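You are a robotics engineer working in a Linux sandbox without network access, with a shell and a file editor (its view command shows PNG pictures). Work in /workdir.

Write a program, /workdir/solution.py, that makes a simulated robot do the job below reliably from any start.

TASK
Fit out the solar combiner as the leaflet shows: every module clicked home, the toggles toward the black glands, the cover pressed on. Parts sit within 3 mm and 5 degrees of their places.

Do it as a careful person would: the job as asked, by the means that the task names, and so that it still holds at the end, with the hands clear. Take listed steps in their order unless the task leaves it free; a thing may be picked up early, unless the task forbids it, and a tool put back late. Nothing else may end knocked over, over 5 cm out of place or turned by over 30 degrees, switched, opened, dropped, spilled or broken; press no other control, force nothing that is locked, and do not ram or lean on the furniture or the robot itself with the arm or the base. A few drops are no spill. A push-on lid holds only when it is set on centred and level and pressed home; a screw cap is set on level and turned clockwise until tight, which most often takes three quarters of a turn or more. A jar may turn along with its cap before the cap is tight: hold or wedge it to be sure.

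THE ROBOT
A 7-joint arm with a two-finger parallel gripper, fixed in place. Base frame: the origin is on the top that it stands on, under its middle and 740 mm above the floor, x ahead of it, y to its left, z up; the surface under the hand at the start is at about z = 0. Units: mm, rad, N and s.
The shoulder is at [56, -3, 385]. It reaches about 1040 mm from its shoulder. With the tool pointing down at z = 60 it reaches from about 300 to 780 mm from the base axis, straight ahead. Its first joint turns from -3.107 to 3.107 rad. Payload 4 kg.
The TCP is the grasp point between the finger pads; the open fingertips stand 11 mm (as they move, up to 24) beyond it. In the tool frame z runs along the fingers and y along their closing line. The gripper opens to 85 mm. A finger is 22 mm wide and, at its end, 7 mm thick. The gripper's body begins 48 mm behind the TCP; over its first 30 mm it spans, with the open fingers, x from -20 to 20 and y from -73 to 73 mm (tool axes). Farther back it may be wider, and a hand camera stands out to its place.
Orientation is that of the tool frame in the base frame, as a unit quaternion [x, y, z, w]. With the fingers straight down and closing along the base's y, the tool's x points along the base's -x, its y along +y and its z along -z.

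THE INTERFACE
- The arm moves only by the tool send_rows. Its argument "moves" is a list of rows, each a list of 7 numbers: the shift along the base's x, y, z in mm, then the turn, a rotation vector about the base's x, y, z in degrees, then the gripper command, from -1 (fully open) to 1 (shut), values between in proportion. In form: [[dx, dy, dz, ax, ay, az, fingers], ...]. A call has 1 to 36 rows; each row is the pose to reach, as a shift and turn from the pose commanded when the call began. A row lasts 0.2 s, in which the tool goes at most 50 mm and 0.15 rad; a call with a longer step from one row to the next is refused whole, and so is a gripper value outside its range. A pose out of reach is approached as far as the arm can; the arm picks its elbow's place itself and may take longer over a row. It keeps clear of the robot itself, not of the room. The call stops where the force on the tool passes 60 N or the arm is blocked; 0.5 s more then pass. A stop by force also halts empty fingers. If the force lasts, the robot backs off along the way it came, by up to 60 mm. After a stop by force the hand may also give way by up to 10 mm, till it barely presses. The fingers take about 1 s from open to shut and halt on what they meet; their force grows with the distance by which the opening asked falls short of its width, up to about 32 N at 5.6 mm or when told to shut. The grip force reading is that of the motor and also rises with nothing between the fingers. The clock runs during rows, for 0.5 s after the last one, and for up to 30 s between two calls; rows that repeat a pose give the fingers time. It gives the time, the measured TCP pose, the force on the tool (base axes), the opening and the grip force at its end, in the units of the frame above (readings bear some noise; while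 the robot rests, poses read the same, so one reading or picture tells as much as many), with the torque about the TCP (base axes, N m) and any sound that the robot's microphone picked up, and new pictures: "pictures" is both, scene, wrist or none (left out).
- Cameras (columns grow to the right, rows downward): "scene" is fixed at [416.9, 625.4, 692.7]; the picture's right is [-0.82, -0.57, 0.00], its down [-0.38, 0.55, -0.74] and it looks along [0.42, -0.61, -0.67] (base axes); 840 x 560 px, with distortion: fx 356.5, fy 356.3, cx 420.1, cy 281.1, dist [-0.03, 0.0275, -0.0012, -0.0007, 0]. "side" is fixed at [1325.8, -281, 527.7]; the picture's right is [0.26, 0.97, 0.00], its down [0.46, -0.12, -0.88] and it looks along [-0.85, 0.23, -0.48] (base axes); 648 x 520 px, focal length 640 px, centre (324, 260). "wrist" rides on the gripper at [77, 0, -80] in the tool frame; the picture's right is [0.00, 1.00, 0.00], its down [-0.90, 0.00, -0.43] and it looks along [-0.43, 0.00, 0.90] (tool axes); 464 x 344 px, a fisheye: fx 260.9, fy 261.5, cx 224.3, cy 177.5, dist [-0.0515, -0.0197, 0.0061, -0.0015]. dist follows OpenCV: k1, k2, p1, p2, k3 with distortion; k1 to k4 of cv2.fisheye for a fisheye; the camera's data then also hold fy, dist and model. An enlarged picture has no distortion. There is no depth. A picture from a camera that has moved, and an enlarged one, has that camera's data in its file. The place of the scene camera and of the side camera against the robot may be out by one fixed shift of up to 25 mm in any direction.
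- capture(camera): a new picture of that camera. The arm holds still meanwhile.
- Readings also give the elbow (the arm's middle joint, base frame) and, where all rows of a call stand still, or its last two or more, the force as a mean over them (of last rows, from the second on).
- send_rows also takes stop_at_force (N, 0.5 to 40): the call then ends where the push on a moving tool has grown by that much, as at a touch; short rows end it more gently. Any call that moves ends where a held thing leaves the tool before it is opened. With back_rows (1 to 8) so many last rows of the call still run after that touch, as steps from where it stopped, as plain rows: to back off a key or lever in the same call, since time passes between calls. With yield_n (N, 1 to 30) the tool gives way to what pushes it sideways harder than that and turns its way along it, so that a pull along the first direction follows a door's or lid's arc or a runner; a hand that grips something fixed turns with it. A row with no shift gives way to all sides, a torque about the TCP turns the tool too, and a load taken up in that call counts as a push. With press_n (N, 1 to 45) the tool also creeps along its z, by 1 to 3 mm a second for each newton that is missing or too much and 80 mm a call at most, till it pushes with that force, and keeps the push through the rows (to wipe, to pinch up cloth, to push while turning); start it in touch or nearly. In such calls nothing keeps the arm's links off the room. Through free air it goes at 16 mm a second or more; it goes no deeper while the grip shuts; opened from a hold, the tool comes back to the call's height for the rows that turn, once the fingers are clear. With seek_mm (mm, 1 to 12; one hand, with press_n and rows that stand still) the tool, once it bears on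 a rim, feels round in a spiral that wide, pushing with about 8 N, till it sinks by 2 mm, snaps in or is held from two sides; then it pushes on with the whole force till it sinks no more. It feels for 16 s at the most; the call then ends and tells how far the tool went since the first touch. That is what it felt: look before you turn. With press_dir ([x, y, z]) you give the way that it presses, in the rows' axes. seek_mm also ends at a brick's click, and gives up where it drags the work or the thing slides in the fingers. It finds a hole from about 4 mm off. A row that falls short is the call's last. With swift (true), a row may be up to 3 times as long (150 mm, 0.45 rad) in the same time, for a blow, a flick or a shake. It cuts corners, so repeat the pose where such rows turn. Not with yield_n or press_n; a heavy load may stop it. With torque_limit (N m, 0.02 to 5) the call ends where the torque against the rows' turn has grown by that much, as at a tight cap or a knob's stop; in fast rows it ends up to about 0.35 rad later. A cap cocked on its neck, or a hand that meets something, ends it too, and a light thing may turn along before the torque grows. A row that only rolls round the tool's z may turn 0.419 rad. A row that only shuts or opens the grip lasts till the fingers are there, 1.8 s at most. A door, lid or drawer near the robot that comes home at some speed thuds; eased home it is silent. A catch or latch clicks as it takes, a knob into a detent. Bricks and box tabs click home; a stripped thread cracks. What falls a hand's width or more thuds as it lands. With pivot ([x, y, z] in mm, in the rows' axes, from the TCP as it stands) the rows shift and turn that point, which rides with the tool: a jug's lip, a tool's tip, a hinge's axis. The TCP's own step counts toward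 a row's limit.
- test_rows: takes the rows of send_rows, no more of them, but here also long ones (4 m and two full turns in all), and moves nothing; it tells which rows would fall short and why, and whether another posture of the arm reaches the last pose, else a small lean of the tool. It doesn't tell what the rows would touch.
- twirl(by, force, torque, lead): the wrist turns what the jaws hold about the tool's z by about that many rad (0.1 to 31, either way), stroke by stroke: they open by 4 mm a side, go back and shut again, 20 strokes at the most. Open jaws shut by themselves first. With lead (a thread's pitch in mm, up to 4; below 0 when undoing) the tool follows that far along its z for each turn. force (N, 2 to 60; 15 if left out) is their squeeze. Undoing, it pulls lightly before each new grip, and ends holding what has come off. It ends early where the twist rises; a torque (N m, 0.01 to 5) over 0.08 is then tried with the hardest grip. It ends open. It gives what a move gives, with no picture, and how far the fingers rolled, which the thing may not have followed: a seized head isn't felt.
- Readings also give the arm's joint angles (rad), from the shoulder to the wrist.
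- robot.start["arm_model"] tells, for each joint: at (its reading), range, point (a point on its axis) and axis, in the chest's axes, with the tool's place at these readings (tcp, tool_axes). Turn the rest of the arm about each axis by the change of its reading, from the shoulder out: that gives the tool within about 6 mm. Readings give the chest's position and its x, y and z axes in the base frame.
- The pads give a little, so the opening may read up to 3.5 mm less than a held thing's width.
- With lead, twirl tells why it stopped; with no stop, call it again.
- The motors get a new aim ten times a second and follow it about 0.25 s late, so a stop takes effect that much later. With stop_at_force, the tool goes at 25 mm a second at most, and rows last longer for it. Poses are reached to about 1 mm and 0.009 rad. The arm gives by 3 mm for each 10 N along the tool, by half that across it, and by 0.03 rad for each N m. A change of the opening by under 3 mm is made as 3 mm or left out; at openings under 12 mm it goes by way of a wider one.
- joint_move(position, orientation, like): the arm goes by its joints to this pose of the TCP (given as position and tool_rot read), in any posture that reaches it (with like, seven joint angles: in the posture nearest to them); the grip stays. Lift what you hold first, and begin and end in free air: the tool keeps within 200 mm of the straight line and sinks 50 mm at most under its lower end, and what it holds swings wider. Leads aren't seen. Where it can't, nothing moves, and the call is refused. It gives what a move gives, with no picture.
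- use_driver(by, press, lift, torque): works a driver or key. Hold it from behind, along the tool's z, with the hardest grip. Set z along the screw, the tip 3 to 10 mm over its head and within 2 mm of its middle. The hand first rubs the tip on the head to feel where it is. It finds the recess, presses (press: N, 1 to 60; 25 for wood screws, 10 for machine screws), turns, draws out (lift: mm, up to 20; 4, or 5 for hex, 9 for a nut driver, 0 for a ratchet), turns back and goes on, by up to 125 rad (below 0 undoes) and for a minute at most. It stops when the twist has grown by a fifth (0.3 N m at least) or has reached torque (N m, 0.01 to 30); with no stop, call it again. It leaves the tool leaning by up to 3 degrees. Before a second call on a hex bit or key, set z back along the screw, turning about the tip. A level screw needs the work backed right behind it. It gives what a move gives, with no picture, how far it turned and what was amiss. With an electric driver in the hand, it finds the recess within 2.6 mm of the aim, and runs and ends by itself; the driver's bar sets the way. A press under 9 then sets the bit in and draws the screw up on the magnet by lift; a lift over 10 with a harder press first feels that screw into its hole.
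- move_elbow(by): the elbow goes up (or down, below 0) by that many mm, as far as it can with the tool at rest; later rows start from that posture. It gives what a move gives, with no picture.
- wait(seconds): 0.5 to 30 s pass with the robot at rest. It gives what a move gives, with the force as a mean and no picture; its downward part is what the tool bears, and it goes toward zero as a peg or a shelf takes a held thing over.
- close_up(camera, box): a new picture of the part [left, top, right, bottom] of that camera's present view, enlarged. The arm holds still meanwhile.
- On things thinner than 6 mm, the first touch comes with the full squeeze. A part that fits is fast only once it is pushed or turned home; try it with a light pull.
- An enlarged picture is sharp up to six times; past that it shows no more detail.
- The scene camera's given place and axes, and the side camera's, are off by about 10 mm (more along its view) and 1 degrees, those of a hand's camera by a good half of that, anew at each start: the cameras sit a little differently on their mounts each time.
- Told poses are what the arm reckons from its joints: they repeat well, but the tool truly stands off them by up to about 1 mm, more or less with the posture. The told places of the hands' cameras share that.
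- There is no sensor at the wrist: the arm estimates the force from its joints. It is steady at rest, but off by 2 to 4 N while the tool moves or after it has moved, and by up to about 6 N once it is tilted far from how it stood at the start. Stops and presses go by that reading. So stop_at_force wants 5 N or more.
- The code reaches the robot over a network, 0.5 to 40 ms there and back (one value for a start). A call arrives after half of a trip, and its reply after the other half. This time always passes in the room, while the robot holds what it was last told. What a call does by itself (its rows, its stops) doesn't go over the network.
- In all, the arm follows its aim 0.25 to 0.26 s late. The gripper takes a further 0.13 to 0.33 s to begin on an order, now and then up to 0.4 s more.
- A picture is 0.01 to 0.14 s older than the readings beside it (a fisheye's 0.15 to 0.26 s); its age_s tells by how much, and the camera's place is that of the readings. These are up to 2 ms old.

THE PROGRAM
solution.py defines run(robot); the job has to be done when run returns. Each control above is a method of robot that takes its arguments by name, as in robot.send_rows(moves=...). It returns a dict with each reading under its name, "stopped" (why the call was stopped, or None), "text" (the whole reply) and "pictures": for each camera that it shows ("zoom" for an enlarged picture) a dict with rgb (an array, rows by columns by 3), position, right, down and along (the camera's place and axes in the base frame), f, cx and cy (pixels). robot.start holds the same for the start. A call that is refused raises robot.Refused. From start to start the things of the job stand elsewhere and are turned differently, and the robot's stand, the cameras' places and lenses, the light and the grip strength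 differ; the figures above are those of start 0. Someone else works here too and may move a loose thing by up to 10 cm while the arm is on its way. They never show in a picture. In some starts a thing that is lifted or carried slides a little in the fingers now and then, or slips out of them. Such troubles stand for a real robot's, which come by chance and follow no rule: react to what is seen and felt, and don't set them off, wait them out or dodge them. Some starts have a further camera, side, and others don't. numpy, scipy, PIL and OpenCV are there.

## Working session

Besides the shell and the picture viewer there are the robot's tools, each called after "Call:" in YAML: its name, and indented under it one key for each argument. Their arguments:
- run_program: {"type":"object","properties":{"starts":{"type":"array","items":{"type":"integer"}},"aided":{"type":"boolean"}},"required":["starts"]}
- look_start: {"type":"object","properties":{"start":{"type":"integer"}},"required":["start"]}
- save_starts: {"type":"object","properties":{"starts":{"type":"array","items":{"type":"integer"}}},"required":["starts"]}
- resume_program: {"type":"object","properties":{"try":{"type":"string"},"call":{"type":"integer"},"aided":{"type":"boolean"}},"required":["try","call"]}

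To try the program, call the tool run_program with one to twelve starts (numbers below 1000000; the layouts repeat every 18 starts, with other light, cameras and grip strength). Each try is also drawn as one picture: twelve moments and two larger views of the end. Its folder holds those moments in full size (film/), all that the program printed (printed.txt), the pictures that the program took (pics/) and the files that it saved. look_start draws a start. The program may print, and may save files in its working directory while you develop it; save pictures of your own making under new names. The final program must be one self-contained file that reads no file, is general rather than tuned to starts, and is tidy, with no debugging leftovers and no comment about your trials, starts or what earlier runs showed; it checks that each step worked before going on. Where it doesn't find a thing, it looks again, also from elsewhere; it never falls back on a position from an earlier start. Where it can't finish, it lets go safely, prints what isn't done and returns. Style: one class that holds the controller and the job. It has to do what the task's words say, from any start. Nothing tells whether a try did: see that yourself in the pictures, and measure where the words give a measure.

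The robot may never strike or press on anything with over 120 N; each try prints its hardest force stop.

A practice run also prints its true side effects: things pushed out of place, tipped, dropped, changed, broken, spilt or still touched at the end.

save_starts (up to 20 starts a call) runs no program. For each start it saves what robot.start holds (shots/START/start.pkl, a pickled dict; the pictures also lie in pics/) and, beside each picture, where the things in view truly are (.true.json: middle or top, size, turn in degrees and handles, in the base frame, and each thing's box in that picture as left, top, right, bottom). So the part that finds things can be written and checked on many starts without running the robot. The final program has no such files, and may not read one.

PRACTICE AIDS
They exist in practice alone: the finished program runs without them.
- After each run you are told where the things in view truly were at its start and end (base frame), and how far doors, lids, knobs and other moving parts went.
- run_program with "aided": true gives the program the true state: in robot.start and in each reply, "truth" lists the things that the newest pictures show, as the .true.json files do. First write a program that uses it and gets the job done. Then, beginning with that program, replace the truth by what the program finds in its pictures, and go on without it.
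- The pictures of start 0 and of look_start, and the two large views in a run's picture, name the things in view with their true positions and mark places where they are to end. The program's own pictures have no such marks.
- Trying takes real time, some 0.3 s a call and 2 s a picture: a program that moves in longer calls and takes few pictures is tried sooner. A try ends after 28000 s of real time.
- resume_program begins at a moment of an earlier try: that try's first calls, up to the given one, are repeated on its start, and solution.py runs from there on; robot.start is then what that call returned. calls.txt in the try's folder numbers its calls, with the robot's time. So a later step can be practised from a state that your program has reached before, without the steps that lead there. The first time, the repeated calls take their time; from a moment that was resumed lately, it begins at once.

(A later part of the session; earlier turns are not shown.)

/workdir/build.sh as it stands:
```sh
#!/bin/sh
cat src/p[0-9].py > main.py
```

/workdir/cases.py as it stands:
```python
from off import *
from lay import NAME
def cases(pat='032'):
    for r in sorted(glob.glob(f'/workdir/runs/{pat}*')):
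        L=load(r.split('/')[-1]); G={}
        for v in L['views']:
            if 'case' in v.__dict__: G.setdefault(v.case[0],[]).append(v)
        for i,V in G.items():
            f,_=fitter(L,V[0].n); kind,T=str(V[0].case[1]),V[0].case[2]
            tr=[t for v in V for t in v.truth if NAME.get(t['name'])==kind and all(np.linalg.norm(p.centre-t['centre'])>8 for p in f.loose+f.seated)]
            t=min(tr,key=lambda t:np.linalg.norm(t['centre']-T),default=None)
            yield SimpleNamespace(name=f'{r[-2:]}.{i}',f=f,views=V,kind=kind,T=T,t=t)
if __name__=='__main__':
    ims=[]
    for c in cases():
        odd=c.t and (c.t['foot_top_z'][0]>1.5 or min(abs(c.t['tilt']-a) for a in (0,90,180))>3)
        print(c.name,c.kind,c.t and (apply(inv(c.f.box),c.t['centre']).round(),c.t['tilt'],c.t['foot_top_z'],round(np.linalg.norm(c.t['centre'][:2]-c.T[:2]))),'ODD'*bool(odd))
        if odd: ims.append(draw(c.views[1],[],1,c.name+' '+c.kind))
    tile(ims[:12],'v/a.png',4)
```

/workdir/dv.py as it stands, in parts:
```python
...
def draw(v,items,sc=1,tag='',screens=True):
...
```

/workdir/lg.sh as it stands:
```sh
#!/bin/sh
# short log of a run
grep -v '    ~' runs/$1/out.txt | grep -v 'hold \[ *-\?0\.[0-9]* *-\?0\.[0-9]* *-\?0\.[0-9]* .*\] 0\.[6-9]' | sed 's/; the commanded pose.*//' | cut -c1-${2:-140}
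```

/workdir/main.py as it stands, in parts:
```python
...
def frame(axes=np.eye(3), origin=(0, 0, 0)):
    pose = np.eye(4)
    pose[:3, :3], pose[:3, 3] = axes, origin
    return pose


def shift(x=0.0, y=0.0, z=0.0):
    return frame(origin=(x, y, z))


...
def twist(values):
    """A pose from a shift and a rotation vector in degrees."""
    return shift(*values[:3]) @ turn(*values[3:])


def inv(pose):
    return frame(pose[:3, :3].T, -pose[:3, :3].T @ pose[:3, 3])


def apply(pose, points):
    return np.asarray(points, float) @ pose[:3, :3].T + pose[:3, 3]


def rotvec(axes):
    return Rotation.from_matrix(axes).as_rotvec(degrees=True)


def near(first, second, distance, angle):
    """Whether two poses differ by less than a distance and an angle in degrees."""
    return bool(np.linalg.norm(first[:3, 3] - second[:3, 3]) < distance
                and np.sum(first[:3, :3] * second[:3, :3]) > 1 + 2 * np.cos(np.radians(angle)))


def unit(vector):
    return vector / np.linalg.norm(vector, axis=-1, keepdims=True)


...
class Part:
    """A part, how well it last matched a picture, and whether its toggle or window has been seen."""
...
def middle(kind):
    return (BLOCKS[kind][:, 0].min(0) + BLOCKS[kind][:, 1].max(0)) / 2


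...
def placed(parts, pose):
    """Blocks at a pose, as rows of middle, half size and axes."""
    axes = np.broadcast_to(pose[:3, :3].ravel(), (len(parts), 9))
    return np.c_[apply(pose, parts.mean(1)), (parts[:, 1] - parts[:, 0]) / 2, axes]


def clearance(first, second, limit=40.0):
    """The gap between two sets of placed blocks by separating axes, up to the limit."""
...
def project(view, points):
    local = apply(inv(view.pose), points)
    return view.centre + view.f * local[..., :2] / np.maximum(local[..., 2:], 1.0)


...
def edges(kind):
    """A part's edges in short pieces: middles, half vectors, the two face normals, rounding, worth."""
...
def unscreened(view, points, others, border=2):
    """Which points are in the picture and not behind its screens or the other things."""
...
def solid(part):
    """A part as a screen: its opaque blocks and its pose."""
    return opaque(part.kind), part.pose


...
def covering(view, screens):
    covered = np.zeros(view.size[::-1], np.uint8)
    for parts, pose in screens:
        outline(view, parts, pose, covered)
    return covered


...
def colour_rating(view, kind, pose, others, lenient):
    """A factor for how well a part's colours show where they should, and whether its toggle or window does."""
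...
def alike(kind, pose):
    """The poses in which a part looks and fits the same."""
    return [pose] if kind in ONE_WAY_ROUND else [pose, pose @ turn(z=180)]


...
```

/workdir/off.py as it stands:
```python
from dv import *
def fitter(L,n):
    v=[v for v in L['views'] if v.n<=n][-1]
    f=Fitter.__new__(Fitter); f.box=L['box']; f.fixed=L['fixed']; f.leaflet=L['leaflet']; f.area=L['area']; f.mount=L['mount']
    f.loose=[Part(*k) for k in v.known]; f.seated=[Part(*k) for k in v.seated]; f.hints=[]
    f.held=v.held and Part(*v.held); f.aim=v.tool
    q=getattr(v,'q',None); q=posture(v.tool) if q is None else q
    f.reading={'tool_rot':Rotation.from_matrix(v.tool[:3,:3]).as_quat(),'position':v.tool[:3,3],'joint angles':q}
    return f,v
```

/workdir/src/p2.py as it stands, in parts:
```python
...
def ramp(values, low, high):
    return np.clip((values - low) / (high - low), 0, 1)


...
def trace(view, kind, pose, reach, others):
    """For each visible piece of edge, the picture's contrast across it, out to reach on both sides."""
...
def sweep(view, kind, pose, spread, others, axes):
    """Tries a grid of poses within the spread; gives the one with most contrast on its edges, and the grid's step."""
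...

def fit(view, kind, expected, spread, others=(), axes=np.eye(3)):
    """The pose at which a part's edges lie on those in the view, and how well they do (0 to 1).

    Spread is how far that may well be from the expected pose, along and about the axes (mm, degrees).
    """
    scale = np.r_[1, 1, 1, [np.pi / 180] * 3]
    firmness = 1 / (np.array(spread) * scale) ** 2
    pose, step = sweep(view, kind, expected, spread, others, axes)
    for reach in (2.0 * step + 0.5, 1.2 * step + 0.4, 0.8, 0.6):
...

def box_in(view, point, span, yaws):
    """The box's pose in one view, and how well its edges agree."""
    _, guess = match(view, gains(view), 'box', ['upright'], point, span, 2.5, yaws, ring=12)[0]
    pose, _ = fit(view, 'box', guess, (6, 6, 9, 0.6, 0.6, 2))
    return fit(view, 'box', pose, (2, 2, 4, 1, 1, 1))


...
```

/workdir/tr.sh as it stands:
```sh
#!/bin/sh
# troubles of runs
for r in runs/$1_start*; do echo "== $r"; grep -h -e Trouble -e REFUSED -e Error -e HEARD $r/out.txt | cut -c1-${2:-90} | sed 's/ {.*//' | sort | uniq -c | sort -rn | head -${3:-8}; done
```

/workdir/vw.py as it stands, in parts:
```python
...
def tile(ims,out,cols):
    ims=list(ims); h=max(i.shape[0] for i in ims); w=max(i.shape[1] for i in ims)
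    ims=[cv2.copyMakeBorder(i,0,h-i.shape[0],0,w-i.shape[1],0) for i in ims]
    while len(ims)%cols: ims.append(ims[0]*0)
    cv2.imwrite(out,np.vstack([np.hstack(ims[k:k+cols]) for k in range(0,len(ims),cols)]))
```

Call:
run_program:
  starts: [37,38,40,46,49,53]
  aided: true

```text
start 37: the program ran to its end; ended at 1279 s after 815 calls; force stops 0; side effects: none; picture: runs/033_start37/film.png
truly, at the start (base frame, mm): string breaker middle [649.0, 80.0, 36.0], turned -176.0 degrees; string breaker middle [672.0, 177.0, 36.0], turned 149.0 degrees; string breaker middle [660.0, 278.0, 36.0], turned 163.0 degrees; string breaker middle [731.0, 63.0, 36.0], turned -148.0 degrees; main isolator middle [388.0, 280.0, 18.0], turned 104.0 degrees; surge base middle [520.0, 10.0, 18.0], turned 65.0 degrees; surge cartridge middle [135.0, 269.0, 9.0], turned -139.0 degrees; surge cartridge middle [511.0, 288.0, 9.0], turned -160.0 degrees; end stop middle [432.0, 26.0, 5.0], turned 41.0 degrees; clear cover middle [270.0, 29.0, 39.0], turned -159.0 degrees
truly, at the end (base frame, mm): string breaker middle [639.0, 100.0, 9.0], turned -26.0 degrees; string breaker middle [710.0, 208.0, 36.0], turned 180.0 degrees; string breaker middle [544.0, 127.0, 45.0], turned -178.0 degrees; string breaker middle [237.0, 302.0, 9.0], turned 147.0 degrees; main isolator middle [388.0, 280.0, 18.0], turned 104.0 degrees; surge base middle [520.0, 10.0, 18.0], turned 65.0 degrees; surge cartridge middle [135.0, 269.0, 9.0], turned -139.0 degrees; surge cartridge middle [511.0, 288.0, 9.0], turned -160.0 degrees; end stop middle [432.0, 26.0, 5.0], turned 41.0 degrees; clear cover middle [270.0, 29.0, 39.0], turned -159.0 degrees; leaflet middle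 [552.0, -188.0, 133.0], turned 179.0 degrees
done seated 0 picks 22 troubles 24 cpu 50 wall 518

start 38: the program ran to its end; ended at 1240 s after 722 calls; force stops 0; side effects: none; picture: runs/033_start38/film.png
truly, at the start (base frame, mm): string breaker middle [578.0, 314.0, 36.0], turned -134.0 degrees; string breaker middle [658.0, 317.0, 36.0], turned -129.0 degrees; string breaker middle [708.0, 381.0, 36.0], turned -162.0 degrees; string breaker middle [573.0, 416.0, 36.0], turned -127.0 degrees; main isolator middle [555.0, 131.0, 18.0], turned 100.0 degrees; surge base middle [564.0, 517.0, 18.0], turned -130.0 degrees; surge cartridge middle [400.0, 477.0, 9.0], turned 106.0 degrees; surge cartridge middle [303.0, 268.0, 9.0], turned 161.0 degrees; end stop middle [394.0, 361.0, 5.0], turned -48.0 degrees; clear cover middle [321.0, -30.0, 39.0], turned -150.0 degrees; leaflet middle [626.0, -89.0, 133.0], turned -142.0 degrees
truly, at the end (base frame, mm): string breaker middle [471.0, 252.0, 43.0], turned -135.0 degrees; string breaker middle [496.0, 277.0, 43.0], turned -135.0 degrees; string breaker middle [458.0, 239.0, 43.0], turned -135.0 degrees; string breaker middle [484.0, 265.0, 43.0], turned -135.0 degrees; main isolator middle [439.0, 220.0, 43.0], turned -135.0 degrees; surge base middle [414.0, 195.0, 30.0], turned -135.0 degrees; surge cartridge middle [420.0, 201.0, 51.0], turned -135.0 degrees; surge cartridge middle [407.0, 188.0, 51.0], turned -135.0 degrees; end stop middle [397.0, 178.0, 24.0], turned -135.0 degrees; clear cover middle [449.0, 230.0, 65.0], turned -135.0 degrees; leaflet middle [626.0, -89.0, 133.0], turned -142.0 degrees
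done seated 10 picks 20 troubles 2 cpu 50 wall 492

start 40: the program ran to its end; ended at 1119 s after 643 calls; force stops 0; side effects: none; picture: runs/033_start40/film.png
truly, at the start (base frame, mm): string breaker middle [671.0, -144.0, 36.0], turned 130.0 degrees; string breaker middle [627.0, -257.0, 36.0], turned 124.0 degrees; string breaker middle [734.0, -149.0, 36.0], turned 132.0 degrees; string breaker middle [738.0, -383.0, 36.0], turned 165.0 degrees; main isolator middle [547.0, -365.0, 18.0], turned 63.0 degrees; surge base middle [830.0, -234.0, 18.0], turned 12.0 degrees; surge cartridge middle [530.0, -19.0, 9.0], turned -103.0 degrees; surge cartridge middle [425.0, -264.0, 9.0], turned 162.0 degrees; end stop middle [440.0, 71.0, 5.0], turned 163.0 degrees; clear cover middle [285.0, -66.0, 39.0], turned 100.0 degrees
truly, at the end (base frame, mm): string breaker middle [547.0, -201.0, 43.0], turned 135.0 degrees; string breaker middle [535.0, -188.0, 43.0], turned 135.0 degrees; string breaker middle [560.0, -213.0, 43.0], turned 135.0 degrees; string breaker middle [522.0, -175.0, 43.0], turned 135.0 degrees; main isolator middle [503.0, -156.0, 43.0], turned 135.0 degrees; surge base middle [477.0, -131.0, 30.0], turned -45.0 degrees; surge cartridge middle [484.0, -137.0, 50.0], turned 135.0 degrees; surge cartridge middle [471.0, -125.0, 51.0], turned -45.0 degrees; end stop middle [461.0, -114.0, 24.0], turned 135.0 degrees; clear cover middle [513.0, -166.0, 65.0], turned 135.0 degrees; leaflet middle [243.0, -407.0, 133.0], turned 140.0 degrees
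done seated 10 picks 18 troubles 1 cpu 76 wall 464

start 46: the program ran to its end; ended at 1127 s after 669 calls; force stops 0; side effects: none; picture: runs/033_start46/film.png
truly, at the start (base frame, mm): string breaker middle [477.0, 34.0, 36.0], turned 77.0 degrees; string breaker middle [355.0, 57.0, 36.0], turned 46.0 degrees; string breaker middle [438.0, -51.0, 36.0], turned 15.0 degrees; string breaker middle [207.0, -20.0, 36.0], turned 70.0 degrees; main isolator middle [311.0, 251.0, 18.0], turned 11.0 degrees; surge base middle [154.0, 184.0, 18.0], turned 53.0 degrees; surge cartridge middle [603.0, 158.0, 9.0], turned 175.0 degrees; surge cartridge middle [403.0, 325.0, 9.0], turned -114.0 degrees; end stop middle [676.0, 266.0, 5.0], turned -32.0 degrees; clear cover middle [617.0, 446.0, 39.0], turned 48.0 degrees
truly, at the end (base frame, mm): string breaker middle [423.0, 147.0, 43.0], turned 45.0 degrees; string breaker middle [436.0, 160.0, 43.0], turned 45.0 degrees; string breaker middle [448.0, 173.0, 43.0], turned 45.0 degrees; string breaker middle [461.0, 185.0, 43.0], turned 45.0 degrees; main isolator middle [480.0, 204.0, 43.0], turned 45.0 degrees; surge base middle [506.0, 230.0, 30.0], turned -135.0 degrees; surge cartridge middle [511.0, 236.0, 51.0], turned 45.0 degrees; surge cartridge middle [499.0, 223.0, 51.0], turned 45.0 degrees; end stop middle [522.0, 246.0, 24.0], turned 45.0 degrees; clear cover middle [470.0, 194.0, 65.0], turned 45.0 degrees; leaflet middle [267.0, 474.0, 133.0], turned 45.0 degrees
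done seated 10 picks 18 troubles 0 cpu 73 wall 482

start 49: the program ran to its end; ended at 1015 s after 602 calls; force stops 0; side effects: none; picture: runs/033_start49/film.png
truly, at the start (base frame, mm): string breaker middle [635.0, 31.0, 36.0], turned 118.0 degrees; string breaker middle [735.0, -17.0, 36.0], turned 153.0 degrees; string breaker middle [672.0, -118.0, 36.0], turned 155.0 degrees; string breaker middle [712.0, -283.0, 36.0], turned 126.0 degrees; main isolator middle [542.0, -269.0, 18.0], turned 6.0 degrees; surge base middle [811.0, -142.0, 18.0], turned 125.0 degrees; surge cartridge middle [374.0, 136.0, 9.0], turned -36.0 degrees; surge cartridge middle [431.0, 258.0, 9.0], turned -93.0 degrees; end stop middle [342.0, 206.0, 5.0], turned 59.0 degrees; clear cover middle [391.0, -140.0, 39.0], turned -42.0 degrees
truly, at the end (base frame, mm): string breaker middle [547.0, -59.0, 43.0], turned 135.0 degrees; string breaker middle [560.0, -72.0, 43.0], turned 135.0 degrees; string breaker middle [522.0, -34.0, 43.0], turned 135.0 degrees; string breaker middle [535.0, -47.0, 43.0], turned 135.0 degrees; main isolator middle [503.0, -15.0, 43.0], turned 135.0 degrees; surge base middle [477.0, 11.0, 30.0], turned 135.0 degrees; surge cartridge middle [471.0, 17.0, 51.0], turned 135.0 degrees; surge cartridge middle [484.0, 4.0, 51.0], turned 135.0 degrees; end stop middle [461.0, 27.0, 24.0], turned -45.0 degrees; clear cover middle [513.0, -25.0, 65.0], turned -45.0 degrees; leaflet middle [301.0, -321.0, 133.0], turned 134.0 degrees
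done seated 10 picks 17 troubles 1 cpu 39 wall 402

start 53: the program ran to its end; ended at 1230 s after 723 calls; force stops 0; side effects: none; picture: runs/033_start53/film.png
truly, at the start (base frame, mm): string breaker middle [617.0, 314.0, 36.0], turned -139.0 degrees; string breaker middle [684.0, 333.0, 36.0], turned 177.0 degrees; string breaker middle [726.0, 323.0, 36.0], turned -180.0 degrees; string breaker middle [800.0, 197.0, 36.0], turned -146.0 degrees; main isolator middle [686.0, 138.0, 18.0], turned 32.0 degrees; surge base middle [460.0, 114.0, 18.0], turned -121.0 degrees; surge cartridge middle [548.0, 398.0, 9.0], turned 70.0 degrees; surge cartridge middle [321.0, 439.0, 9.0], turned 121.0 degrees; end stop middle [101.0, 269.0, 5.0], turned 8.0 degrees; clear cover middle [287.0, 138.0, 39.0], turned 98.0 degrees; leaflet middle [440.0, -93.0, 133.0], turned 177.0 degrees
truly, at the end (base frame, mm): string breaker middle [547.0, 245.0, 43.0], turned 180.0 degrees; string breaker middle [529.0, 245.0, 43.0], turned 180.0 degrees; string breaker middle [511.0, 245.0, 43.0], turned 180.0 degrees; string breaker middle [493.0, 245.0, 43.0], turned 180.0 degrees; main isolator middle [466.0, 245.0, 43.0], turned 180.0 degrees; surge base middle [430.0, 245.0, 30.0], turned 0.0 degrees; surge cartridge middle [421.0, 245.0, 51.0], turned 180.0 degrees; surge cartridge middle [439.0, 245.0, 51.0], turned 0.0 degrees; end stop middle [407.0, 245.0, 24.0], turned -180.0 degrees; clear cover middle [480.0, 245.0, 65.0], turned 180.0 degrees; leaflet middle [440.0, -93.0, 133.0], turned 177.0 degrees
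done seated 10 picks 20 troubles 0 cpu 55 wall 488
```

```bash
cd /workdir && ./tr.sh 033; ./lg.sh 033_start37 170 | head -90
```

```text
== runs/033_start37
     17 Trouble: the hand did not get through (stopped in row 2: the force on the tool changed by 
      4 Trouble: the hand did not get through (stopped in row 2: the held thing left the tool; the
      1 Trouble: the hand did not get through (stopped in row 1: the held thing left the tool; the
      1 Trouble: the breaker has moved in the fingers.
      1 Trouble: the arm did not get there (the held thing left the tool; the commanded pose is no
      1    HEARD joint_move thud
== runs/033_start38
      7 REFUSED joint_move it found no way there; nothing moved
      1 Trouble: the surge base has moved in the fingers.
      1 Trouble: the arm did not get there (the held thing left the tool; the commanded pose is no
      1    HEARD joint_move thud
== runs/033_start40
      2 REFUSED joint_move it found no way there; nothing moved
      1 Trouble: the arm did not get there (the held thing left the tool; the commanded pose is no
      1    HEARD joint_move thud
== runs/033_start46
      1 REFUSED joint_move it found no way there; nothing moved
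== runs/033_start49
      3 REFUSED joint_move it found no way there; nothing moved
      1 Trouble: the surge base is not where it was.
== runs/033_start53
     13 REFUSED joint_move it found no way there; nothing moved
[38 67s]   note - + break:up(732,63)1.00* break:up(660,278)1.04* break:up(673,177)1.04*
[41 72s]   note - + break:up(650,81)1.02*
[44 77s]   note - + end s:le(432,26)0.73 surge:le(520,11)0.78
[47 83s]   note - + cartr:le(512,288)0.85 isola:le(389,280)0.96*
[50 88s]   note - + cartr:le(136,269)0.95
[53 92s]   note - + cover:up(272,29)0.70
[53 92s] PICK break:up(660,278)1.04* w 45 tilt 0
[64 114s]    stop stopped in row 2: the held thing left the tool
Trouble: the hand did not get through (stopped in row 2: the held thing left the tool
[70 121s]   note - + break:up(657,271)1.12*
[70 121s] PICK break:up(657,271)1.12* w 45 tilt 0
[84 144s] push_home
Trouble: the hand did not get through (stopped in row 2: the held thing left the tool
[94 157s]   UNSEEN string breaker [543.0, 127.0, 45.0] box [-62.  18.  45.] tilt 7 [5.0, 86.0]
[103 180s] PICK break:up(650,81)1.02* w 45 tilt 0
[117 207s] push_home
Trouble: the hand did not get through (stopped in row 2: the force on the tool changed by as much as was asked
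[126 218s] put_down upright
[134 230s]    stop stopped in row 10: the force on the tool changed by as much as was asked
[139 238s] PICK break:up(731,62)1.05* w 45 tilt 0
[153 260s] push_home
Trouble: the hand did not get through (stopped in row 2: the force on the tool changed by as much as was asked
[162 272s] put_down upright
[170 284s]    stop stopped in row 9: the force on the tool changed by as much as was asked
[175 293s] PICK break:up(672,177)1.05* w 45 tilt 0
[189 320s] push_home
Trouble: the hand did not get through (stopped in row 2: the force on the tool changed by as much as was asked
[198 331s] put_down upright
[206 344s]    stop stopped in row 10: the force on the tool changed by as much as was asked
[211 352s] PICK break:up(260,299)1.02* w 45 tilt 0
[225 374s] push_home
Trouble: the hand did not get through (stopped in row 2: the force on the tool changed by as much as was asked
[234 386s] put_down upright
[242 398s]    stop stopped in row 10: the force on the tool changed by as much as was asked
[247 406s] PICK break:up(260,298)1.05* w 45 tilt 0
[259 423s]    stop stopped in row 2: the held thing left the tool
Trouble: the hand did not get through (stopped in row 2: the held thing left the tool
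[265 430s]   note - + break:ri(238,302)1.08*
[274 455s] PICK break:up(710,149)1.00* w 45 tilt 0
[288 486s] push_home
Trouble: the hand did not get through (stopped in row 2: the force on the tool changed by as much as was asked
[297 497s] put_down upright
[305 510s]    stop stopped in row 10: the force on the tool changed by as much as was asked
[310 518s] PICK break:up(710,149)1.03* w 45 tilt 0
[324 537s] push_home
Trouble: the hand did not get through (stopped in row 2: the force on the tool changed by as much as was asked
[333 549s] put_down upright
[341 562s]    stop stopped in row 10: the force on the tool changed by as much as was asked
[346 570s] PICK break:up(711,148)1.05* w 45 tilt 0
[360 589s] push_home
[363 593s]   hold [ 0.1 -0.1 -6.9  0.  -0.   0.1] 0.75 open 44.8
Trouble: the breaker has moved in the fingers.
[368 597s] put_down upright
[375 608s]   hold [ 0.2  0.1 -4.6 -0.  -0.1 -0. ] 0.81 open 44.8
[376 610s]    stop stopped in row 8: the force on the tool changed by as much as was asked
[381 618s] PICK break:up(710,149)1.03* w 45 tilt 0
[395 637s] push_home
Trouble: the hand did not get through (stopped in row 2: the force on the tool changed by as much as was asked
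[404 649s] put_down upright
[412 662s]    stop stopped in row 10: the force on the tool changed by as much as was asked
[417 670s] PICK break:up(650,-2)1.04* w 45 tilt 0
[429 689s]    stop stopped in row 2: the held thing left the tool
Trouble: the hand did not get through (stopped in row 2: the held thing left the tool
[435 695s]   note - + break:up(651,-2)1.12*
[444 718s] PICK break:up(710,148)0.99* w 45 tilt 0
[458 747s] push_home
Trouble: the hand did not get through (stopped in row 2: the force on the tool changed by as much as was asked
[467 759s] put_down upright
[472 768s]    stop stopped in row 1: the held thing left the tool
Trouble: the hand did not get through (stopped in row 1: the held thing left the tool
[478 776s]   note - + break:up(710,148)1.12*
[487 792s] PICK break:up(709,148)1.07* w 45 tilt 0
[501 813s] push_home
Trouble: the hand did not get through (stopped in row 2: the force on the tool changed by as much as was asked
[510 825s] put_down upright
[518 838s]    stop stopped in row 10: the force on the tool changed by as much as was asked
[523 846s] PICK break:up(651,-2)1.04* w 45 tilt 0
[537 867s] push_home
Trouble: the hand did not get through (stopped in row 2: the force on the tool changed by as much as was asked
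[546 877s] put_down upright
[554 890s]    stop stopped in row 10: the force on the tool changed by as much as was asked
[559 898s] PICK break:up(710,58)1.03* w 45 tilt 0
[573 917s] push_home
Trouble: the hand did not get through (stopped in row 2: the force on the tool changed by as much as was asked
[582 929s] put_down upright
   HEARD joint_move thud
Trouble: the arm did not get there (the held thing left the tool
[589 937s]   note - + break:ri(640,101)0.99*
[598 954s] PICK break:up(711,208)1.01* w 45 tilt 0
[612 977s] push_home
```

```bash
cd /workdir && cp -r src src_v1 && python3 - <<'E'
import re
s=open('src/p2.py').read()
a=s.index('def fit(view'); b=s.index('def box_in(')
new='''def sightings(view, kind, pose, reach, others):
    """Rows for the visible pieces of edge: the point, the plane in which the view shows it, strength, noise, worth."""
    seen = trace(view, kind, pose, reach, others)
    if seen is None:
        return np.zeros((0, 10))
    contrast, steps = seen.contrast, seen.steps[1:-1]
    peaks = (contrast[:, 1:-1] >= contrast[:, 2:]) & (contrast[:, 1:-1] > contrast[:, :-2])
    best = (np.sqrt(contrast[:, 1:-1]) * peaks * np.exp(-(steps / steps[-1]) ** 2)).argmax(1)
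    before, peak, after = (contrast[np.arange(len(best)), best + k] for k in range(3))
    offset = steps[best] + 0.25 * np.clip((before - after) / np.minimum(before - 2 * peak + after, -1e-6), -1, 1)
    found = (seen.pixels + seen.across * offset[:, None] - view.centre) / view.f
    planes = unit(np.c_[seen.across, -(seen.across * found).sum(1)]) @ view.pose[:3, :3].T
    return np.c_[seen.points, planes, planes @ view.pose[:3, 3], ramp(peak, 1.0, 10) * peaks.any(1),
                 0.12 + 0.4 * seen.grain, seen.worth]


def refine(views, kind, pose, expected, spread, others, axes, reaches):
    """Draws a part's edges onto the nearest ones in the views; gives the pose and how well they lie there (0 to 1)."""
    scale = np.r_[1, 1, 1, [np.pi / 180] * 3]
    firmness = 1 / (np.array(spread) * scale) ** 2
    for reach in reaches:
        rows = np.concatenate([sightings(view, kind, pose, reach, others) for view in views])
        if len(rows) == 0:
            return pose, 0.0
        points, planes, (levels, strength, noise, worth) = rows[:, :3], rows[:, 3:6], rows[:, 6:].T
        for _ in range(3):
            world, pivot = apply(pose, points), apply(pose, middle(kind))
            miss = (world * planes).sum(1) - levels
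            weight = strength / (1 + (miss / np.maximum(noise, reach / 3)) ** 2) / (3 * noise) ** 2
            slopes = np.c_[planes @ axes, np.cross(world - pivot, planes) @ axes]
            drift = np.r_[(pivot - apply(expected, middle(kind))) @ axes,
                          rotvec(pose[:3, :3] @ expected[:3, :3].T) @ axes] * scale
            change = -np.linalg.solve(slopes.T * weight @ slopes + np.diag(firmness),
                                      slopes.T @ (weight * miss) + firmness * drift)
            pose = frame(axes, pivot) @ twist(change / scale) @ inv(frame(axes, pivot)) @ pose
    return pose, np.average(np.exp(-0.5 * (miss / (1.5 * noise)) ** 2) * np.sqrt(strength), weights=worth)


def fit(view, kind, expected, spread, others=(), axes=np.eye(3)):
    """The pose at which a part's edges lie on those in the view, and how well they do (0 to 1).

    Spread is how far that may well be from the expected pose, along and about the axes (mm, degrees).
    """
    pose, step = sweep(view, kind, expected, spread, others, axes)
    return refine([view], kind, pose, expected, spread, others, axes, (2.0 * step + 0.5, 1.2 * step + 0.4, 0.8, 0.6))


'''
open('src/p2.py','w').write(s[:a]+new+s[b:])
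E
./build.sh; cat lay.py | head -30; cat vw.py; python3 cases.py; grep -rl "case" --include=*.py . | head
```

```text
import glob,json,pickle
from main import *
NAME={'string breaker':'breaker','main isolator':'isolator','surge base':'surge base','surge cartridge':'cartridge','end stop':'end stop','clear cover':'cover'}
def pose_of(t,flip=0):
    k=NAME[t['name']]
    if t['tilt']<45: return resting(k,'upright',t['yaw'],t['centre'])
    return resting(k,'left',t['yaw']+180+flip,t['centre'])
def layout(k):
    T=[]
    for f in sorted(glob.glob(f'/workdir/shots/{k}/pics/*.true.json'))+sorted(glob.glob(f'/workdir/shots/{k+18}/pics/*.true.json')):
        j=json.load(open(f)); j=j if isinstance(j,list) else j['things']
        for t in j:
            if not any(u['name']==t['name'] and np.linalg.norm(np.subtract(u['centre'],t['centre']))<20 for u in T): T.append(t)
    return T
import pickle,cv2,numpy as np
def M(L,idx,out,cols,sc=1):
    ims=[cv2.resize(L[i]['pic']['rgb'][...,::-1].copy(),None,fx=sc,fy=sc,interpolation=cv2.INTER_CUBIC) for i in idx]
    for i,im in zip(idx,ims): cv2.putText(im,str(i),(5,20),0,0.7,(0,255,255),2)
    tile(ims,out,cols)
def tile(ims,out,cols):
    ims=list(ims); h=max(i.shape[0] for i in ims); w=max(i.shape[1] for i in ims)
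    ims=[cv2.copyMakeBorder(i,0,h-i.shape[0],0,w-i.shape[1],0) for i in ims]
    while len(ims)%cols: ims.append(ims[0]*0)
    cv2.imwrite(out,np.vstack([np.hstack(ims[k:k+cols]) for k in range(0,len(ims),cols)]))
54.0 end stop (array([ -6., -40.,  10.]), 90, [5.0, 14.0], 50) ODD
54.2 cartridge (array([ 243., -163.,   68.]), 90, [59.0, 77.0], 23) ODD
54.3 breaker (array([  22., -102.,   24.]), 92, [-1.0, 50.0], 134) 
54.4 surge base (array([ 95., 128.,  22.]), 0, [0.0, 44.0], 169) 
55.0 end stop (array([50., 34., 15.]), 96, [5.0, 24.0], 11) ODD
55.1 breaker (array([  -1., -123.,   22.]), 68, [-1.0, 42.0], 67) ODD
55.2 surge base (array([217.,   4.,  41.]), 90, [0.0, 80.0], 49) 
55.3 isolator (array([ 249., -153.,   41.]), 90, [0.0, 80.0], 197) 
58.1 breaker (array([ -10., -238.,    9.]), 90, [0.0, 18.0], 180) 
58.2 surge base (array([289., 297.,  18.]), 90, [0.0, 36.0], 145) 
58.3 end stop (array([175., -80.,  17.]), 180, [0.0, 33.0], 116) 
58.4 isolator (array([ 0., -1., 30.]), 90, [13.0, 48.0], 71) ODD
61.0 breaker (array([  4., -21.,  45.]), 7, [5.0, 86.0], 56) ODD
61.1 end stop (array([ -27., -134.,    5.]), 90, [0.0, 9.0], 56) 
61.2 isolator (array([ 124., -151.,   40.]), 90, [0.0, 80.0], 169) 
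61.4 cartridge (array([-208.,   42.,    9.]), 90, [0.0, 18.0], 141) 
64.0 isolator (array([54., -5., 37.]), 75, [11.0, 64.0], 18) ODD
64.1 end stop (array([ -52., -283.,    5.]), 90, [0.0, 9.0], 200) 
64.3 breaker (array([-364., -103.,    9.]), 90, [0.0, 18.0], 273) 
64.4 cartridge (array([-15., -35.,  18.]), 79, [5.0, 31.0], 105) ODD
68.0 surge base (array([ 57., -10.,  33.]), 7, [5.0, 59.0], 13) ODD
68.1 isolator (array([-65., -93.,  51.]), 30, [-1.0, 101.0], 33) ODD
68.2 breaker (array([ 336., -197.,   10.]), 90, [0.0, 18.0], 172) 
68.3 end stop (array([152., 109.,   6.]), 90, [0.0, 9.0], 99) 
68.4 cartridge (array([-24., -25.,  20.]), 77, [5.0, 34.0], 86) ODD
./main.py
./src/p2.py
./src/p1.py
./old_main.py
./src_v1/p2.py
./src_v1/p1.py
./cases.py
./runs/032_start58/solution.py
./runs/032_start61/solution.py
./runs/032_start64/solution.py
```

```bash
cd /workdir && cat > loc.py <<'E'
from main import *
from scipy.spatial import cKDTree
QUARTER_TURNS = Rotation.create_group('O').as_matrix()

def strokes(view, known):
    """The straight edges in a view that known things do not account for, as rays through their two ends."""
    grey = cv2.cvtColor(view.image, cv2.COLOR_RGB2GRAY).astype(np.uint8)
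    lines = cv2.createLineSegmentDetector(quant=1.0).detect(grey)[0]
    lines = np.zeros((0, 2, 2)) if lines is None else lines.reshape(-1, 2, 2)
    explained, screens = covering(view, view.screens), [solid(part) for part in known]
    for part in known:
        points, halves = edges(part.kind)[:2]
        ends = apply(part.pose, np.stack([points - halves, points + halves], axis=1))
        cv2.polylines(explained, np.rint(project(view, ends[unscreened(view, ends.mean(1), screens)])).astype(np.int32),
                      False, 1, 3)
    column, row = np.clip(np.rint(np.linspace(lines[:, 0], lines[:, 1], 9)), 0, view.size - 1).astype(int).T
    lines = lines[(explained[row, column].mean(1) < 0.7) & (np.linalg.norm(lines[:, 1] - lines[:, 0], axis=1) > 10)]
    view.lines=lines
    return unit(np.dstack([(lines - view.centre) / view.f, np.ones((len(lines), 2))]) @ view.pose[:3, :3].T)


def rods(views, known):
    """The ends of those edges in space on which the strokes of three or more views agree."""
    each = [strokes(view, known) for view in views]
    owner = np.repeat(np.arange(len(views)), [len(rays) for rays in each])
    rays, eyes = np.concatenate(each), np.array([view.pose[:3, 3] for view in views])[owner]
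    planes, middles = unit(np.cross(rays[:, 0], rays[:, 1])), unit(rays.sum(1))
    runs = rays[:, 1] - rays[:, 0]
    found = []
    for ray, eye, plane, own in zip(rays, eyes, planes, owner):
        depths = ((eyes - eye) * planes).sum(1)[:, None] / (planes @ ray.T + 1e-12)
        ends = eye + depths[..., None] * ray
        along = np.sort(np.einsum('nek,nk->ne', unit(ends - eyes[:, None] + 1e-9), runs), axis=1) / (runs ** 2).sum(1)[:, None]
        shared = np.diff(np.clip(along, -0.5, 0.5))[:, 0] / np.maximum(np.diff(along)[:, 0], 1)
        partners = np.flatnonzero((owner != own) & (shared > 0.35) & (abs(ends[..., 2] - 65) < 70).all(1)
                                  & (abs(planes @ plane) < 0.995))
        ends = ends[partners]
        misses = abs(ends @ planes[partners].T - (eyes * planes).sum(1)[partners]).max(1)
        agree = np.maximum(1 - (misses / 1.2) ** 2, 0)
        support = sum(agree[:, owner[partners] == k].max(1, initial=0) for k in range(len(views)))
        if len(partners) and support.max() > 1.5:
            found.append((ends[support.argmax()],support.max()))
    return found
E
cat > t20.py <<'E'
from cases import *
from loc import *
import sys
C=[c for c in cases() if c.t and (c.t['foot_top_z'][0]>1.5 or min(abs(c.t['tilt']-a) for a in (0,90,180))>3)]
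ims=[]
for c in C:
    for v in c.views: v.image=v.image
    known=[Part('box',c.f.box)]+c.f.seated+c.f.loose
    t=time.time(); R=rods(c.views,known)
    near_=[r for r,s in R if np.linalg.norm(r.mean(0)-c.t['centre'])<55]
    print(c.name,c.kind,[len(v.lines) for v in c.views],len(R),len(near_),round(time.time()-t,2))
    v=c.views[1]; im=draw(v,[],1,c.name)
    for a,b in v.lines: cv2.line(im,tuple(np.rint(a).astype(int)),tuple(np.rint(b).astype(int)),(255,0,0),1)
    for r,s in R:
        a,b=project(v,r); cv2.line(im,tuple(np.rint(a).astype(int)),tuple(np.rint(b).astype(int)),(0,0,255) if s>2.4 else (0,255,255),1)
    ims.append(im)
tile(ims[:12],'v/a.png',4)
E
python3 t20.py
```

```text
54.0 end stop [138, 190, 193, 116, 123] 148 41 0.37
54.2 cartridge [91, 42, 88, 92, 57] 53 18 0.15
55.0 end stop [171, 202, 174, 117, 108] 138 18 0.35
55.1 breaker [129, 189, 166, 157, 157] 215 73 0.34
58.4 isolator [119, 194, 233, 155, 118] 128 62 0.34
61.0 breaker [119, 189, 161, 123, 130] 116 45 0.3
64.0 isolator [151, 160, 194, 163, 140] 138 50 0.33
64.4 cartridge [154, 173, 217, 148, 101] 176 51 0.27
68.0 surge base [167, 200, 179, 191, 175] 172 48 0.34
68.1 isolator [189, 164, 217, 152, 169] 272 85 0.32
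68.4 cartridge [160, 226, 210, 136, 107] 227 60 0.3
```

View /workdir/v/a.png

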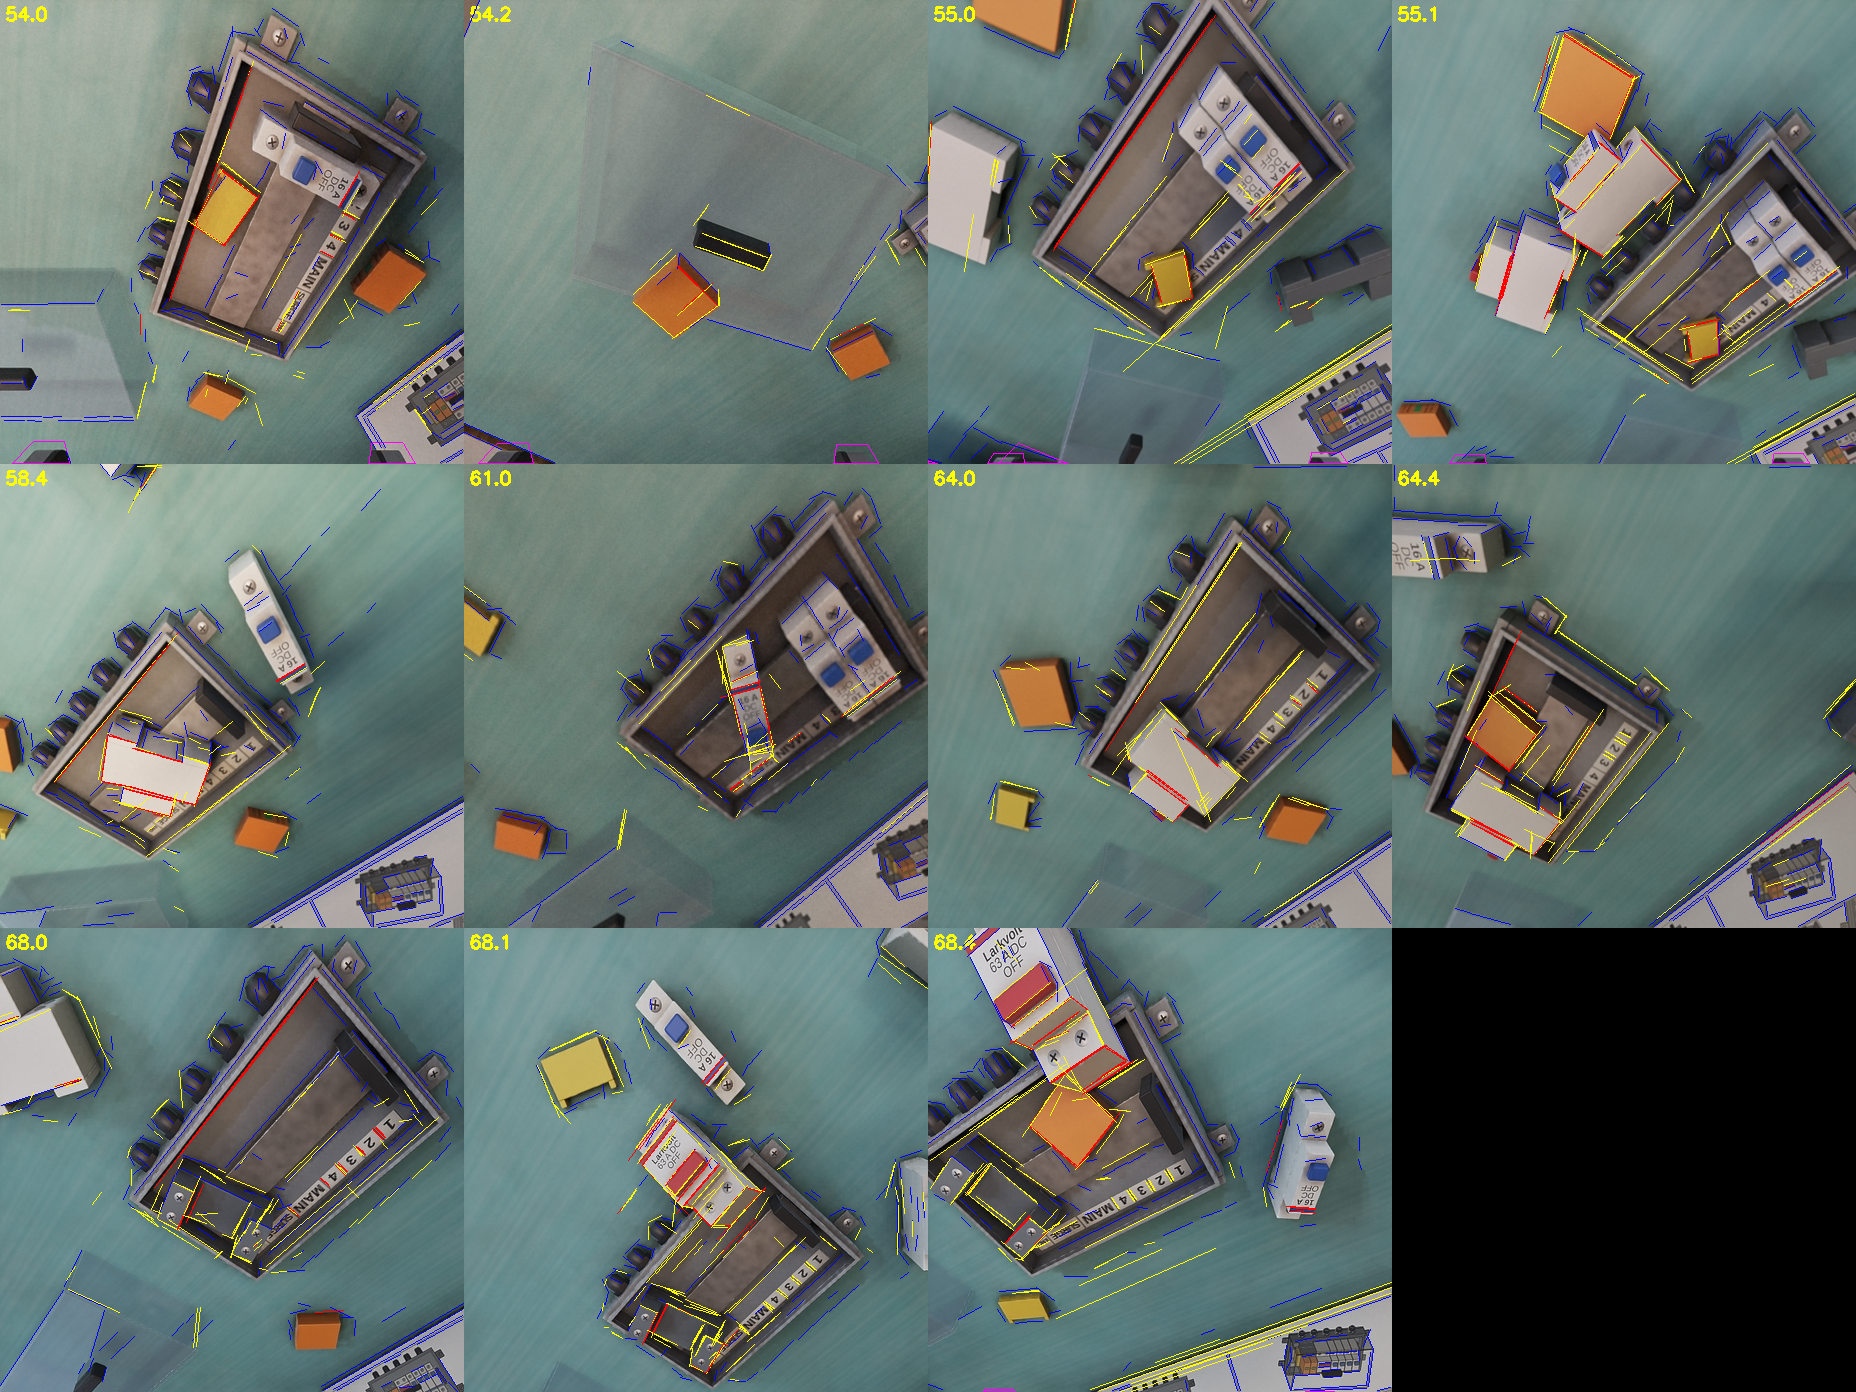

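```bash
cd /workdir && cat >> loc.py <<'E'


def trihedra(ends, weights):
    """Frames, best first, along whose axes many of the rods nearby run; each with those rods and their axes."""
    runs, middles = unit(ends[:, 1] - ends[:, 0]), ends.mean(1)
    weights = weights * np.linalg.norm(ends[:, 1] - ends[:, 0], axis=1)
    close = np.linalg.norm(middles[:, None] - middles, axis=2) < 70
    found = []
    for i, j in np.argwhere(np.triu(close & (abs(runs @ runs.T) < 0.12))):
        normal = unit(np.cross(runs[i], runs[j]))
        axes, nearby = np.c_[runs[i], np.cross(normal, runs[i]), normal], close[i] & close[j]
        for _ in range(2):
            cosines = runs @ axes
            shares = cosines * (abs(cosines) > 0.994) * (weights * nearby)[:, None]
            left, _, right = np.linalg.svd(runs.T @ shares + 1e-3 * axes)
            axes = left @ right
        found.append((np.sort(abs(shares).sum(0))[:2].sum(), frame(axes, (middles[i] + middles[j]) / 2), shares))
    taken = []
    for _, pose, shares in sorted(found, key=lambda item: -item[0]):
        if not any(np.linalg.norm(pose[:3, 3] - other[:3, 3]) < 35 and abs(pose[:3, :3].T @ other[:3, :3]).max(0).min() > 0.995
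                   for other in taken):
            taken.append(pose)
            yield pose, shares != 0


def any_poses(kind, ends, weights):
    """Poses of a part, however it may lean, with the length of the rods that then lie on its edges; best first."""
    points, halves, first, second = edges(kind)[:4]
    found = []
    for pose, members in itertools.islice(trihedra(ends, weights), 25):
        local = apply(inv(pose), ends)
        beads = [(bead, axis, weights[k]) for k, axis in np.argwhere(members)
                 for bead in np.linspace(*local[k], 2 + int(np.ptp(local[k, :, axis]) / 3))]
        beads, axis, weight = map(np.array, zip(*beads))
        for axes in QUARTER_TURNS:
            up = pose[2, :3] @ axes
            shown = np.maximum(first @ up, second @ up) > -0.25
            i, j = np.nonzero((axis[:, None] == abs(halves @ axes.T).argmax(1)) & shown)
            cells = np.rint((beads[i] - (points[j] - middle(kind)) @ axes.T) / 2 + 32).astype(int)
            inside = ((cells >= 0) & (cells < 64)).all(1)
            votes = np.bincount(cells[inside] @ [4096, 64, 1], weight[i[inside]], 64 ** 3).reshape(64, 64, 64).astype(np.float32)
            votes = uniform_filter(votes, 3)
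            peak = np.unravel_index(votes.argmax(), votes.shape)
            found.append((votes.max(), pose @ frame(axes, 2 * (np.array(peak) - 32)) @ shift(*-middle(kind))))
    return sorted(found, key=lambda item: -item[0])
from scipy.ndimage import uniform_filter

def locate(views, kind, known, ends, weights, top=40):
    others=[solid(p) for p in known]; room=np.concatenate([TABLE,*map(bulk,known)])
    out=[]; taken=[]
    for score,pose in any_poses(kind,ends,weights):
        if len(taken)>=top: break
        if not -5<clearance(placed(BLOCKS[kind],pose),room)<5 or any(near(p,t,4,8) for t in taken for p in alike(kind,pose)): continue
        taken.append(pose)
        p,m=refine(views,kind,pose,pose,(4,4,4,5,5,5),others,np.eye(3),(3.5,2,1.2,0.7))
        cr=[colour_rating(v,kind,p,others,True) for v in views]
        out.append(SimpleNamespace(score=score,rank=len(taken),pose=p,merit=m,col=np.median([c[0] for c in cr]),marked=sum(c[1] for c in cr),gap=clearance(placed(BLOCKS[kind],p),room)))
    return out
E
cat > t21.py <<'E'
from cases import *
from loc import *
import sys
C=[c for c in cases() if c.t and (c.t['foot_top_z'][0]>1.5 or min(abs(c.t['tilt']-a) for a in (0,90,180))>3)]
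ims=[]
for c in C:
    for v in c.views: v.image=v.image
    known=[Part('box',c.f.box)]+c.f.seated+c.f.loose
    t=time.time(); R=rods(c.views,known); ends=np.array([r for r,s in R]); w=np.array([s for r,s in R])-1
    O=sorted(locate(c.views,c.kind,known,ends,w),key=lambda o:-o.merit*o.col)
    print(c.name,c.kind,c.t['tilt'],round(time.time()-t,1))
    shown=[]
    for o in O:
        if len(shown)<3 and not any(near(p,t,3,6) for t in shown for p in alike(c.kind,o.pose)):
            shown.append(o.pose)
            print(f'    rank {o.rank} score {o.score:.1f} m {o.merit:.2f} col {o.col:.2f} mark {o.marked} gap {o.gap:.1f} tilt {np.degrees(np.arccos(o.pose[2,2])):.0f}',(apply(o.pose,middle(c.kind))-c.t['centre']).round(1))
    ims.append(draw(c.views[1],[(c.kind,O[0].pose)],1,c.name))
tile(ims[:12],'v/a.png',4)
E
python3 t21.py
```

```text
54.0 end stop 90 5.6
    rank 1 score 17.4 m 0.88 col 0.87 mark 0 gap -0.9 tilt 90 [-0.1  1.2 -1.4]
    rank 2 score 16.4 m 0.72 col 0.87 mark 0 gap -2.3 tilt 90 [-4.3 -1.5 -1.3]
    rank 31 score 2.7 m 0.56 col 0.88 mark 0 gap -1.2 tilt 89 [0.2 1.2 3.4]
54.2 cartridge 90 0.9
    rank 2 score 11.0 m 0.89 col 1.00 mark 2 gap -4.8 tilt 90 [ 0.1  1.  -1. ]
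    rank 3 score 9.6 m 0.46 col 1.00 mark 0 gap -8.8 tilt 89 [ 0.7  1.  -2.7]
    rank 1 score 12.4 m 0.38 col 1.00 mark 0 gap -7.4 tilt 94 [-0.9  0.9 -0.4]
55.0 end stop 96 5.0
    rank 1 score 9.6 m 0.49 col 1.00 mark 0 gap -1.2 tilt 94 [0.3 0.  7.6]
    rank 2 score 9.5 m 0.47 col 0.99 mark 0 gap -4.3 tilt 84 [ 4.1 -3.   7.1]
    rank 29 score 1.9 m 0.51 col 0.75 mark 0 gap -3.2 tilt 80 [63.  -1.5 -5. ]
55.1 breaker 68 6.2
    rank 17 score 8.7 m 0.26 col 1.00 mark 0 gap 4.2 tilt 160 [-32.   -7.5  32.8]
    rank 34 score 6.0 m 0.26 col 1.00 mark 0 gap 1.6 tilt 150 [ -1.4 -16.3  31.3]
    rank 26 score 6.8 m 0.29 col 0.87 mark 0 gap 0.4 tilt 171 [ -52.8 -159.4   23.9]
58.4 isolator 90 6.2
    rank 12 score 14.1 m 0.38 col 0.80 mark 0 gap -0.6 tilt 89 [-41.6  27.7  -0.6]
    rank 11 score 14.1 m 0.36 col 0.80 mark 0 gap -0.6 tilt 90 [-41.6  27.7  -0.6]
    rank 3 score 16.1 m 0.29 col 1.00 mark 0 gap -2.7 tilt 111 [-45.7  13.   19.6]
61.0 breaker 7 5.9
    rank 3 score 11.4 m 0.71 col 1.15 mark 5 gap -0.6 tilt 7 [ 0.5 -0.  -0.5]
    rank 10 score 8.0 m 0.68 col 0.80 mark 0 gap -0.8 tilt 7 [ 0.4  0.  -0.7]
    rank 15 score 7.3 m 0.40 col 1.15 mark 5 gap -2.4 tilt 8 [ 4.3  2.1 -1.1]
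64.0 isolator 75 6.2
    rank 22 score 3.5 m 0.76 col 1.15 mark 5 gap -0.3 tilt 75 [-0.8 -0.1  0.3]
    rank 21 score 3.5 m 0.72 col 0.80 mark 0 gap -0.2 tilt 75 [-0.8 -0.1  0.3]
    rank 20 score 3.6 m 0.38 col 0.80 mark 0 gap -4.2 tilt 92 [ -3.9 -16.5  -2.6]
64.4 cartridge 79 5.3
    rank 4 score 17.3 m 0.83 col 1.00 mark 0 gap -0.1 tilt 100 [-1.6 -0.9  0.1]
    rank 1 score 19.6 m 0.78 col 1.00 mark 2 gap -0.2 tilt 80 [-1.5 -0.9 -0. ]
    rank 2 score 18.8 m 0.56 col 1.00 mark 0 gap -1.5 tilt 91 [ 0.4 -0.9 -0.7]
68.0 surge base 7 6.7
    rank 20 score 2.7 m 0.79 col 1.00 mark 0 gap -1.0 tilt 8 [-0.6 -0.3 -1.5]
    rank 3 score 7.3 m 0.42 col 1.00 mark 0 gap 5.5 tilt 7 [-1.7  2.1 20.2]
    rank 28 score 1.7 m 0.38 col 1.00 mark 0 gap 3.9 tilt 96 [4.8 2.9 4.3]
68.1 isolator 30 7.2
    rank 37 score 7.2 m 0.85 col 1.15 mark 5 gap -1.8 tilt 29 [-0.1 -0.7 -1.3]
    rank 3 score 24.0 m 0.78 col 0.80 mark 0 gap -1.9 tilt 29 [-0.1 -0.8 -1.4]
    rank 5 score 15.1 m 0.43 col 1.00 mark 0 gap -5.9 tilt 150 [-0.3 -2.4 -5.5]
68.4 cartridge 77 5.9
    rank 4 score 19.7 m 0.82 col 1.00 mark 0 gap -0.7 tilt 102 [ 0.1 -0.  -0.9]
    rank 3 score 19.7 m 0.82 col 1.00 mark 2 gap -0.8 tilt 78 [ 0.1 -0.1 -0.9]
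    rank 5 score 18.6 m 0.52 col 1.00 mark 0 gap -3.0 tilt 94 [-1.1  0.7 -2.3]
```

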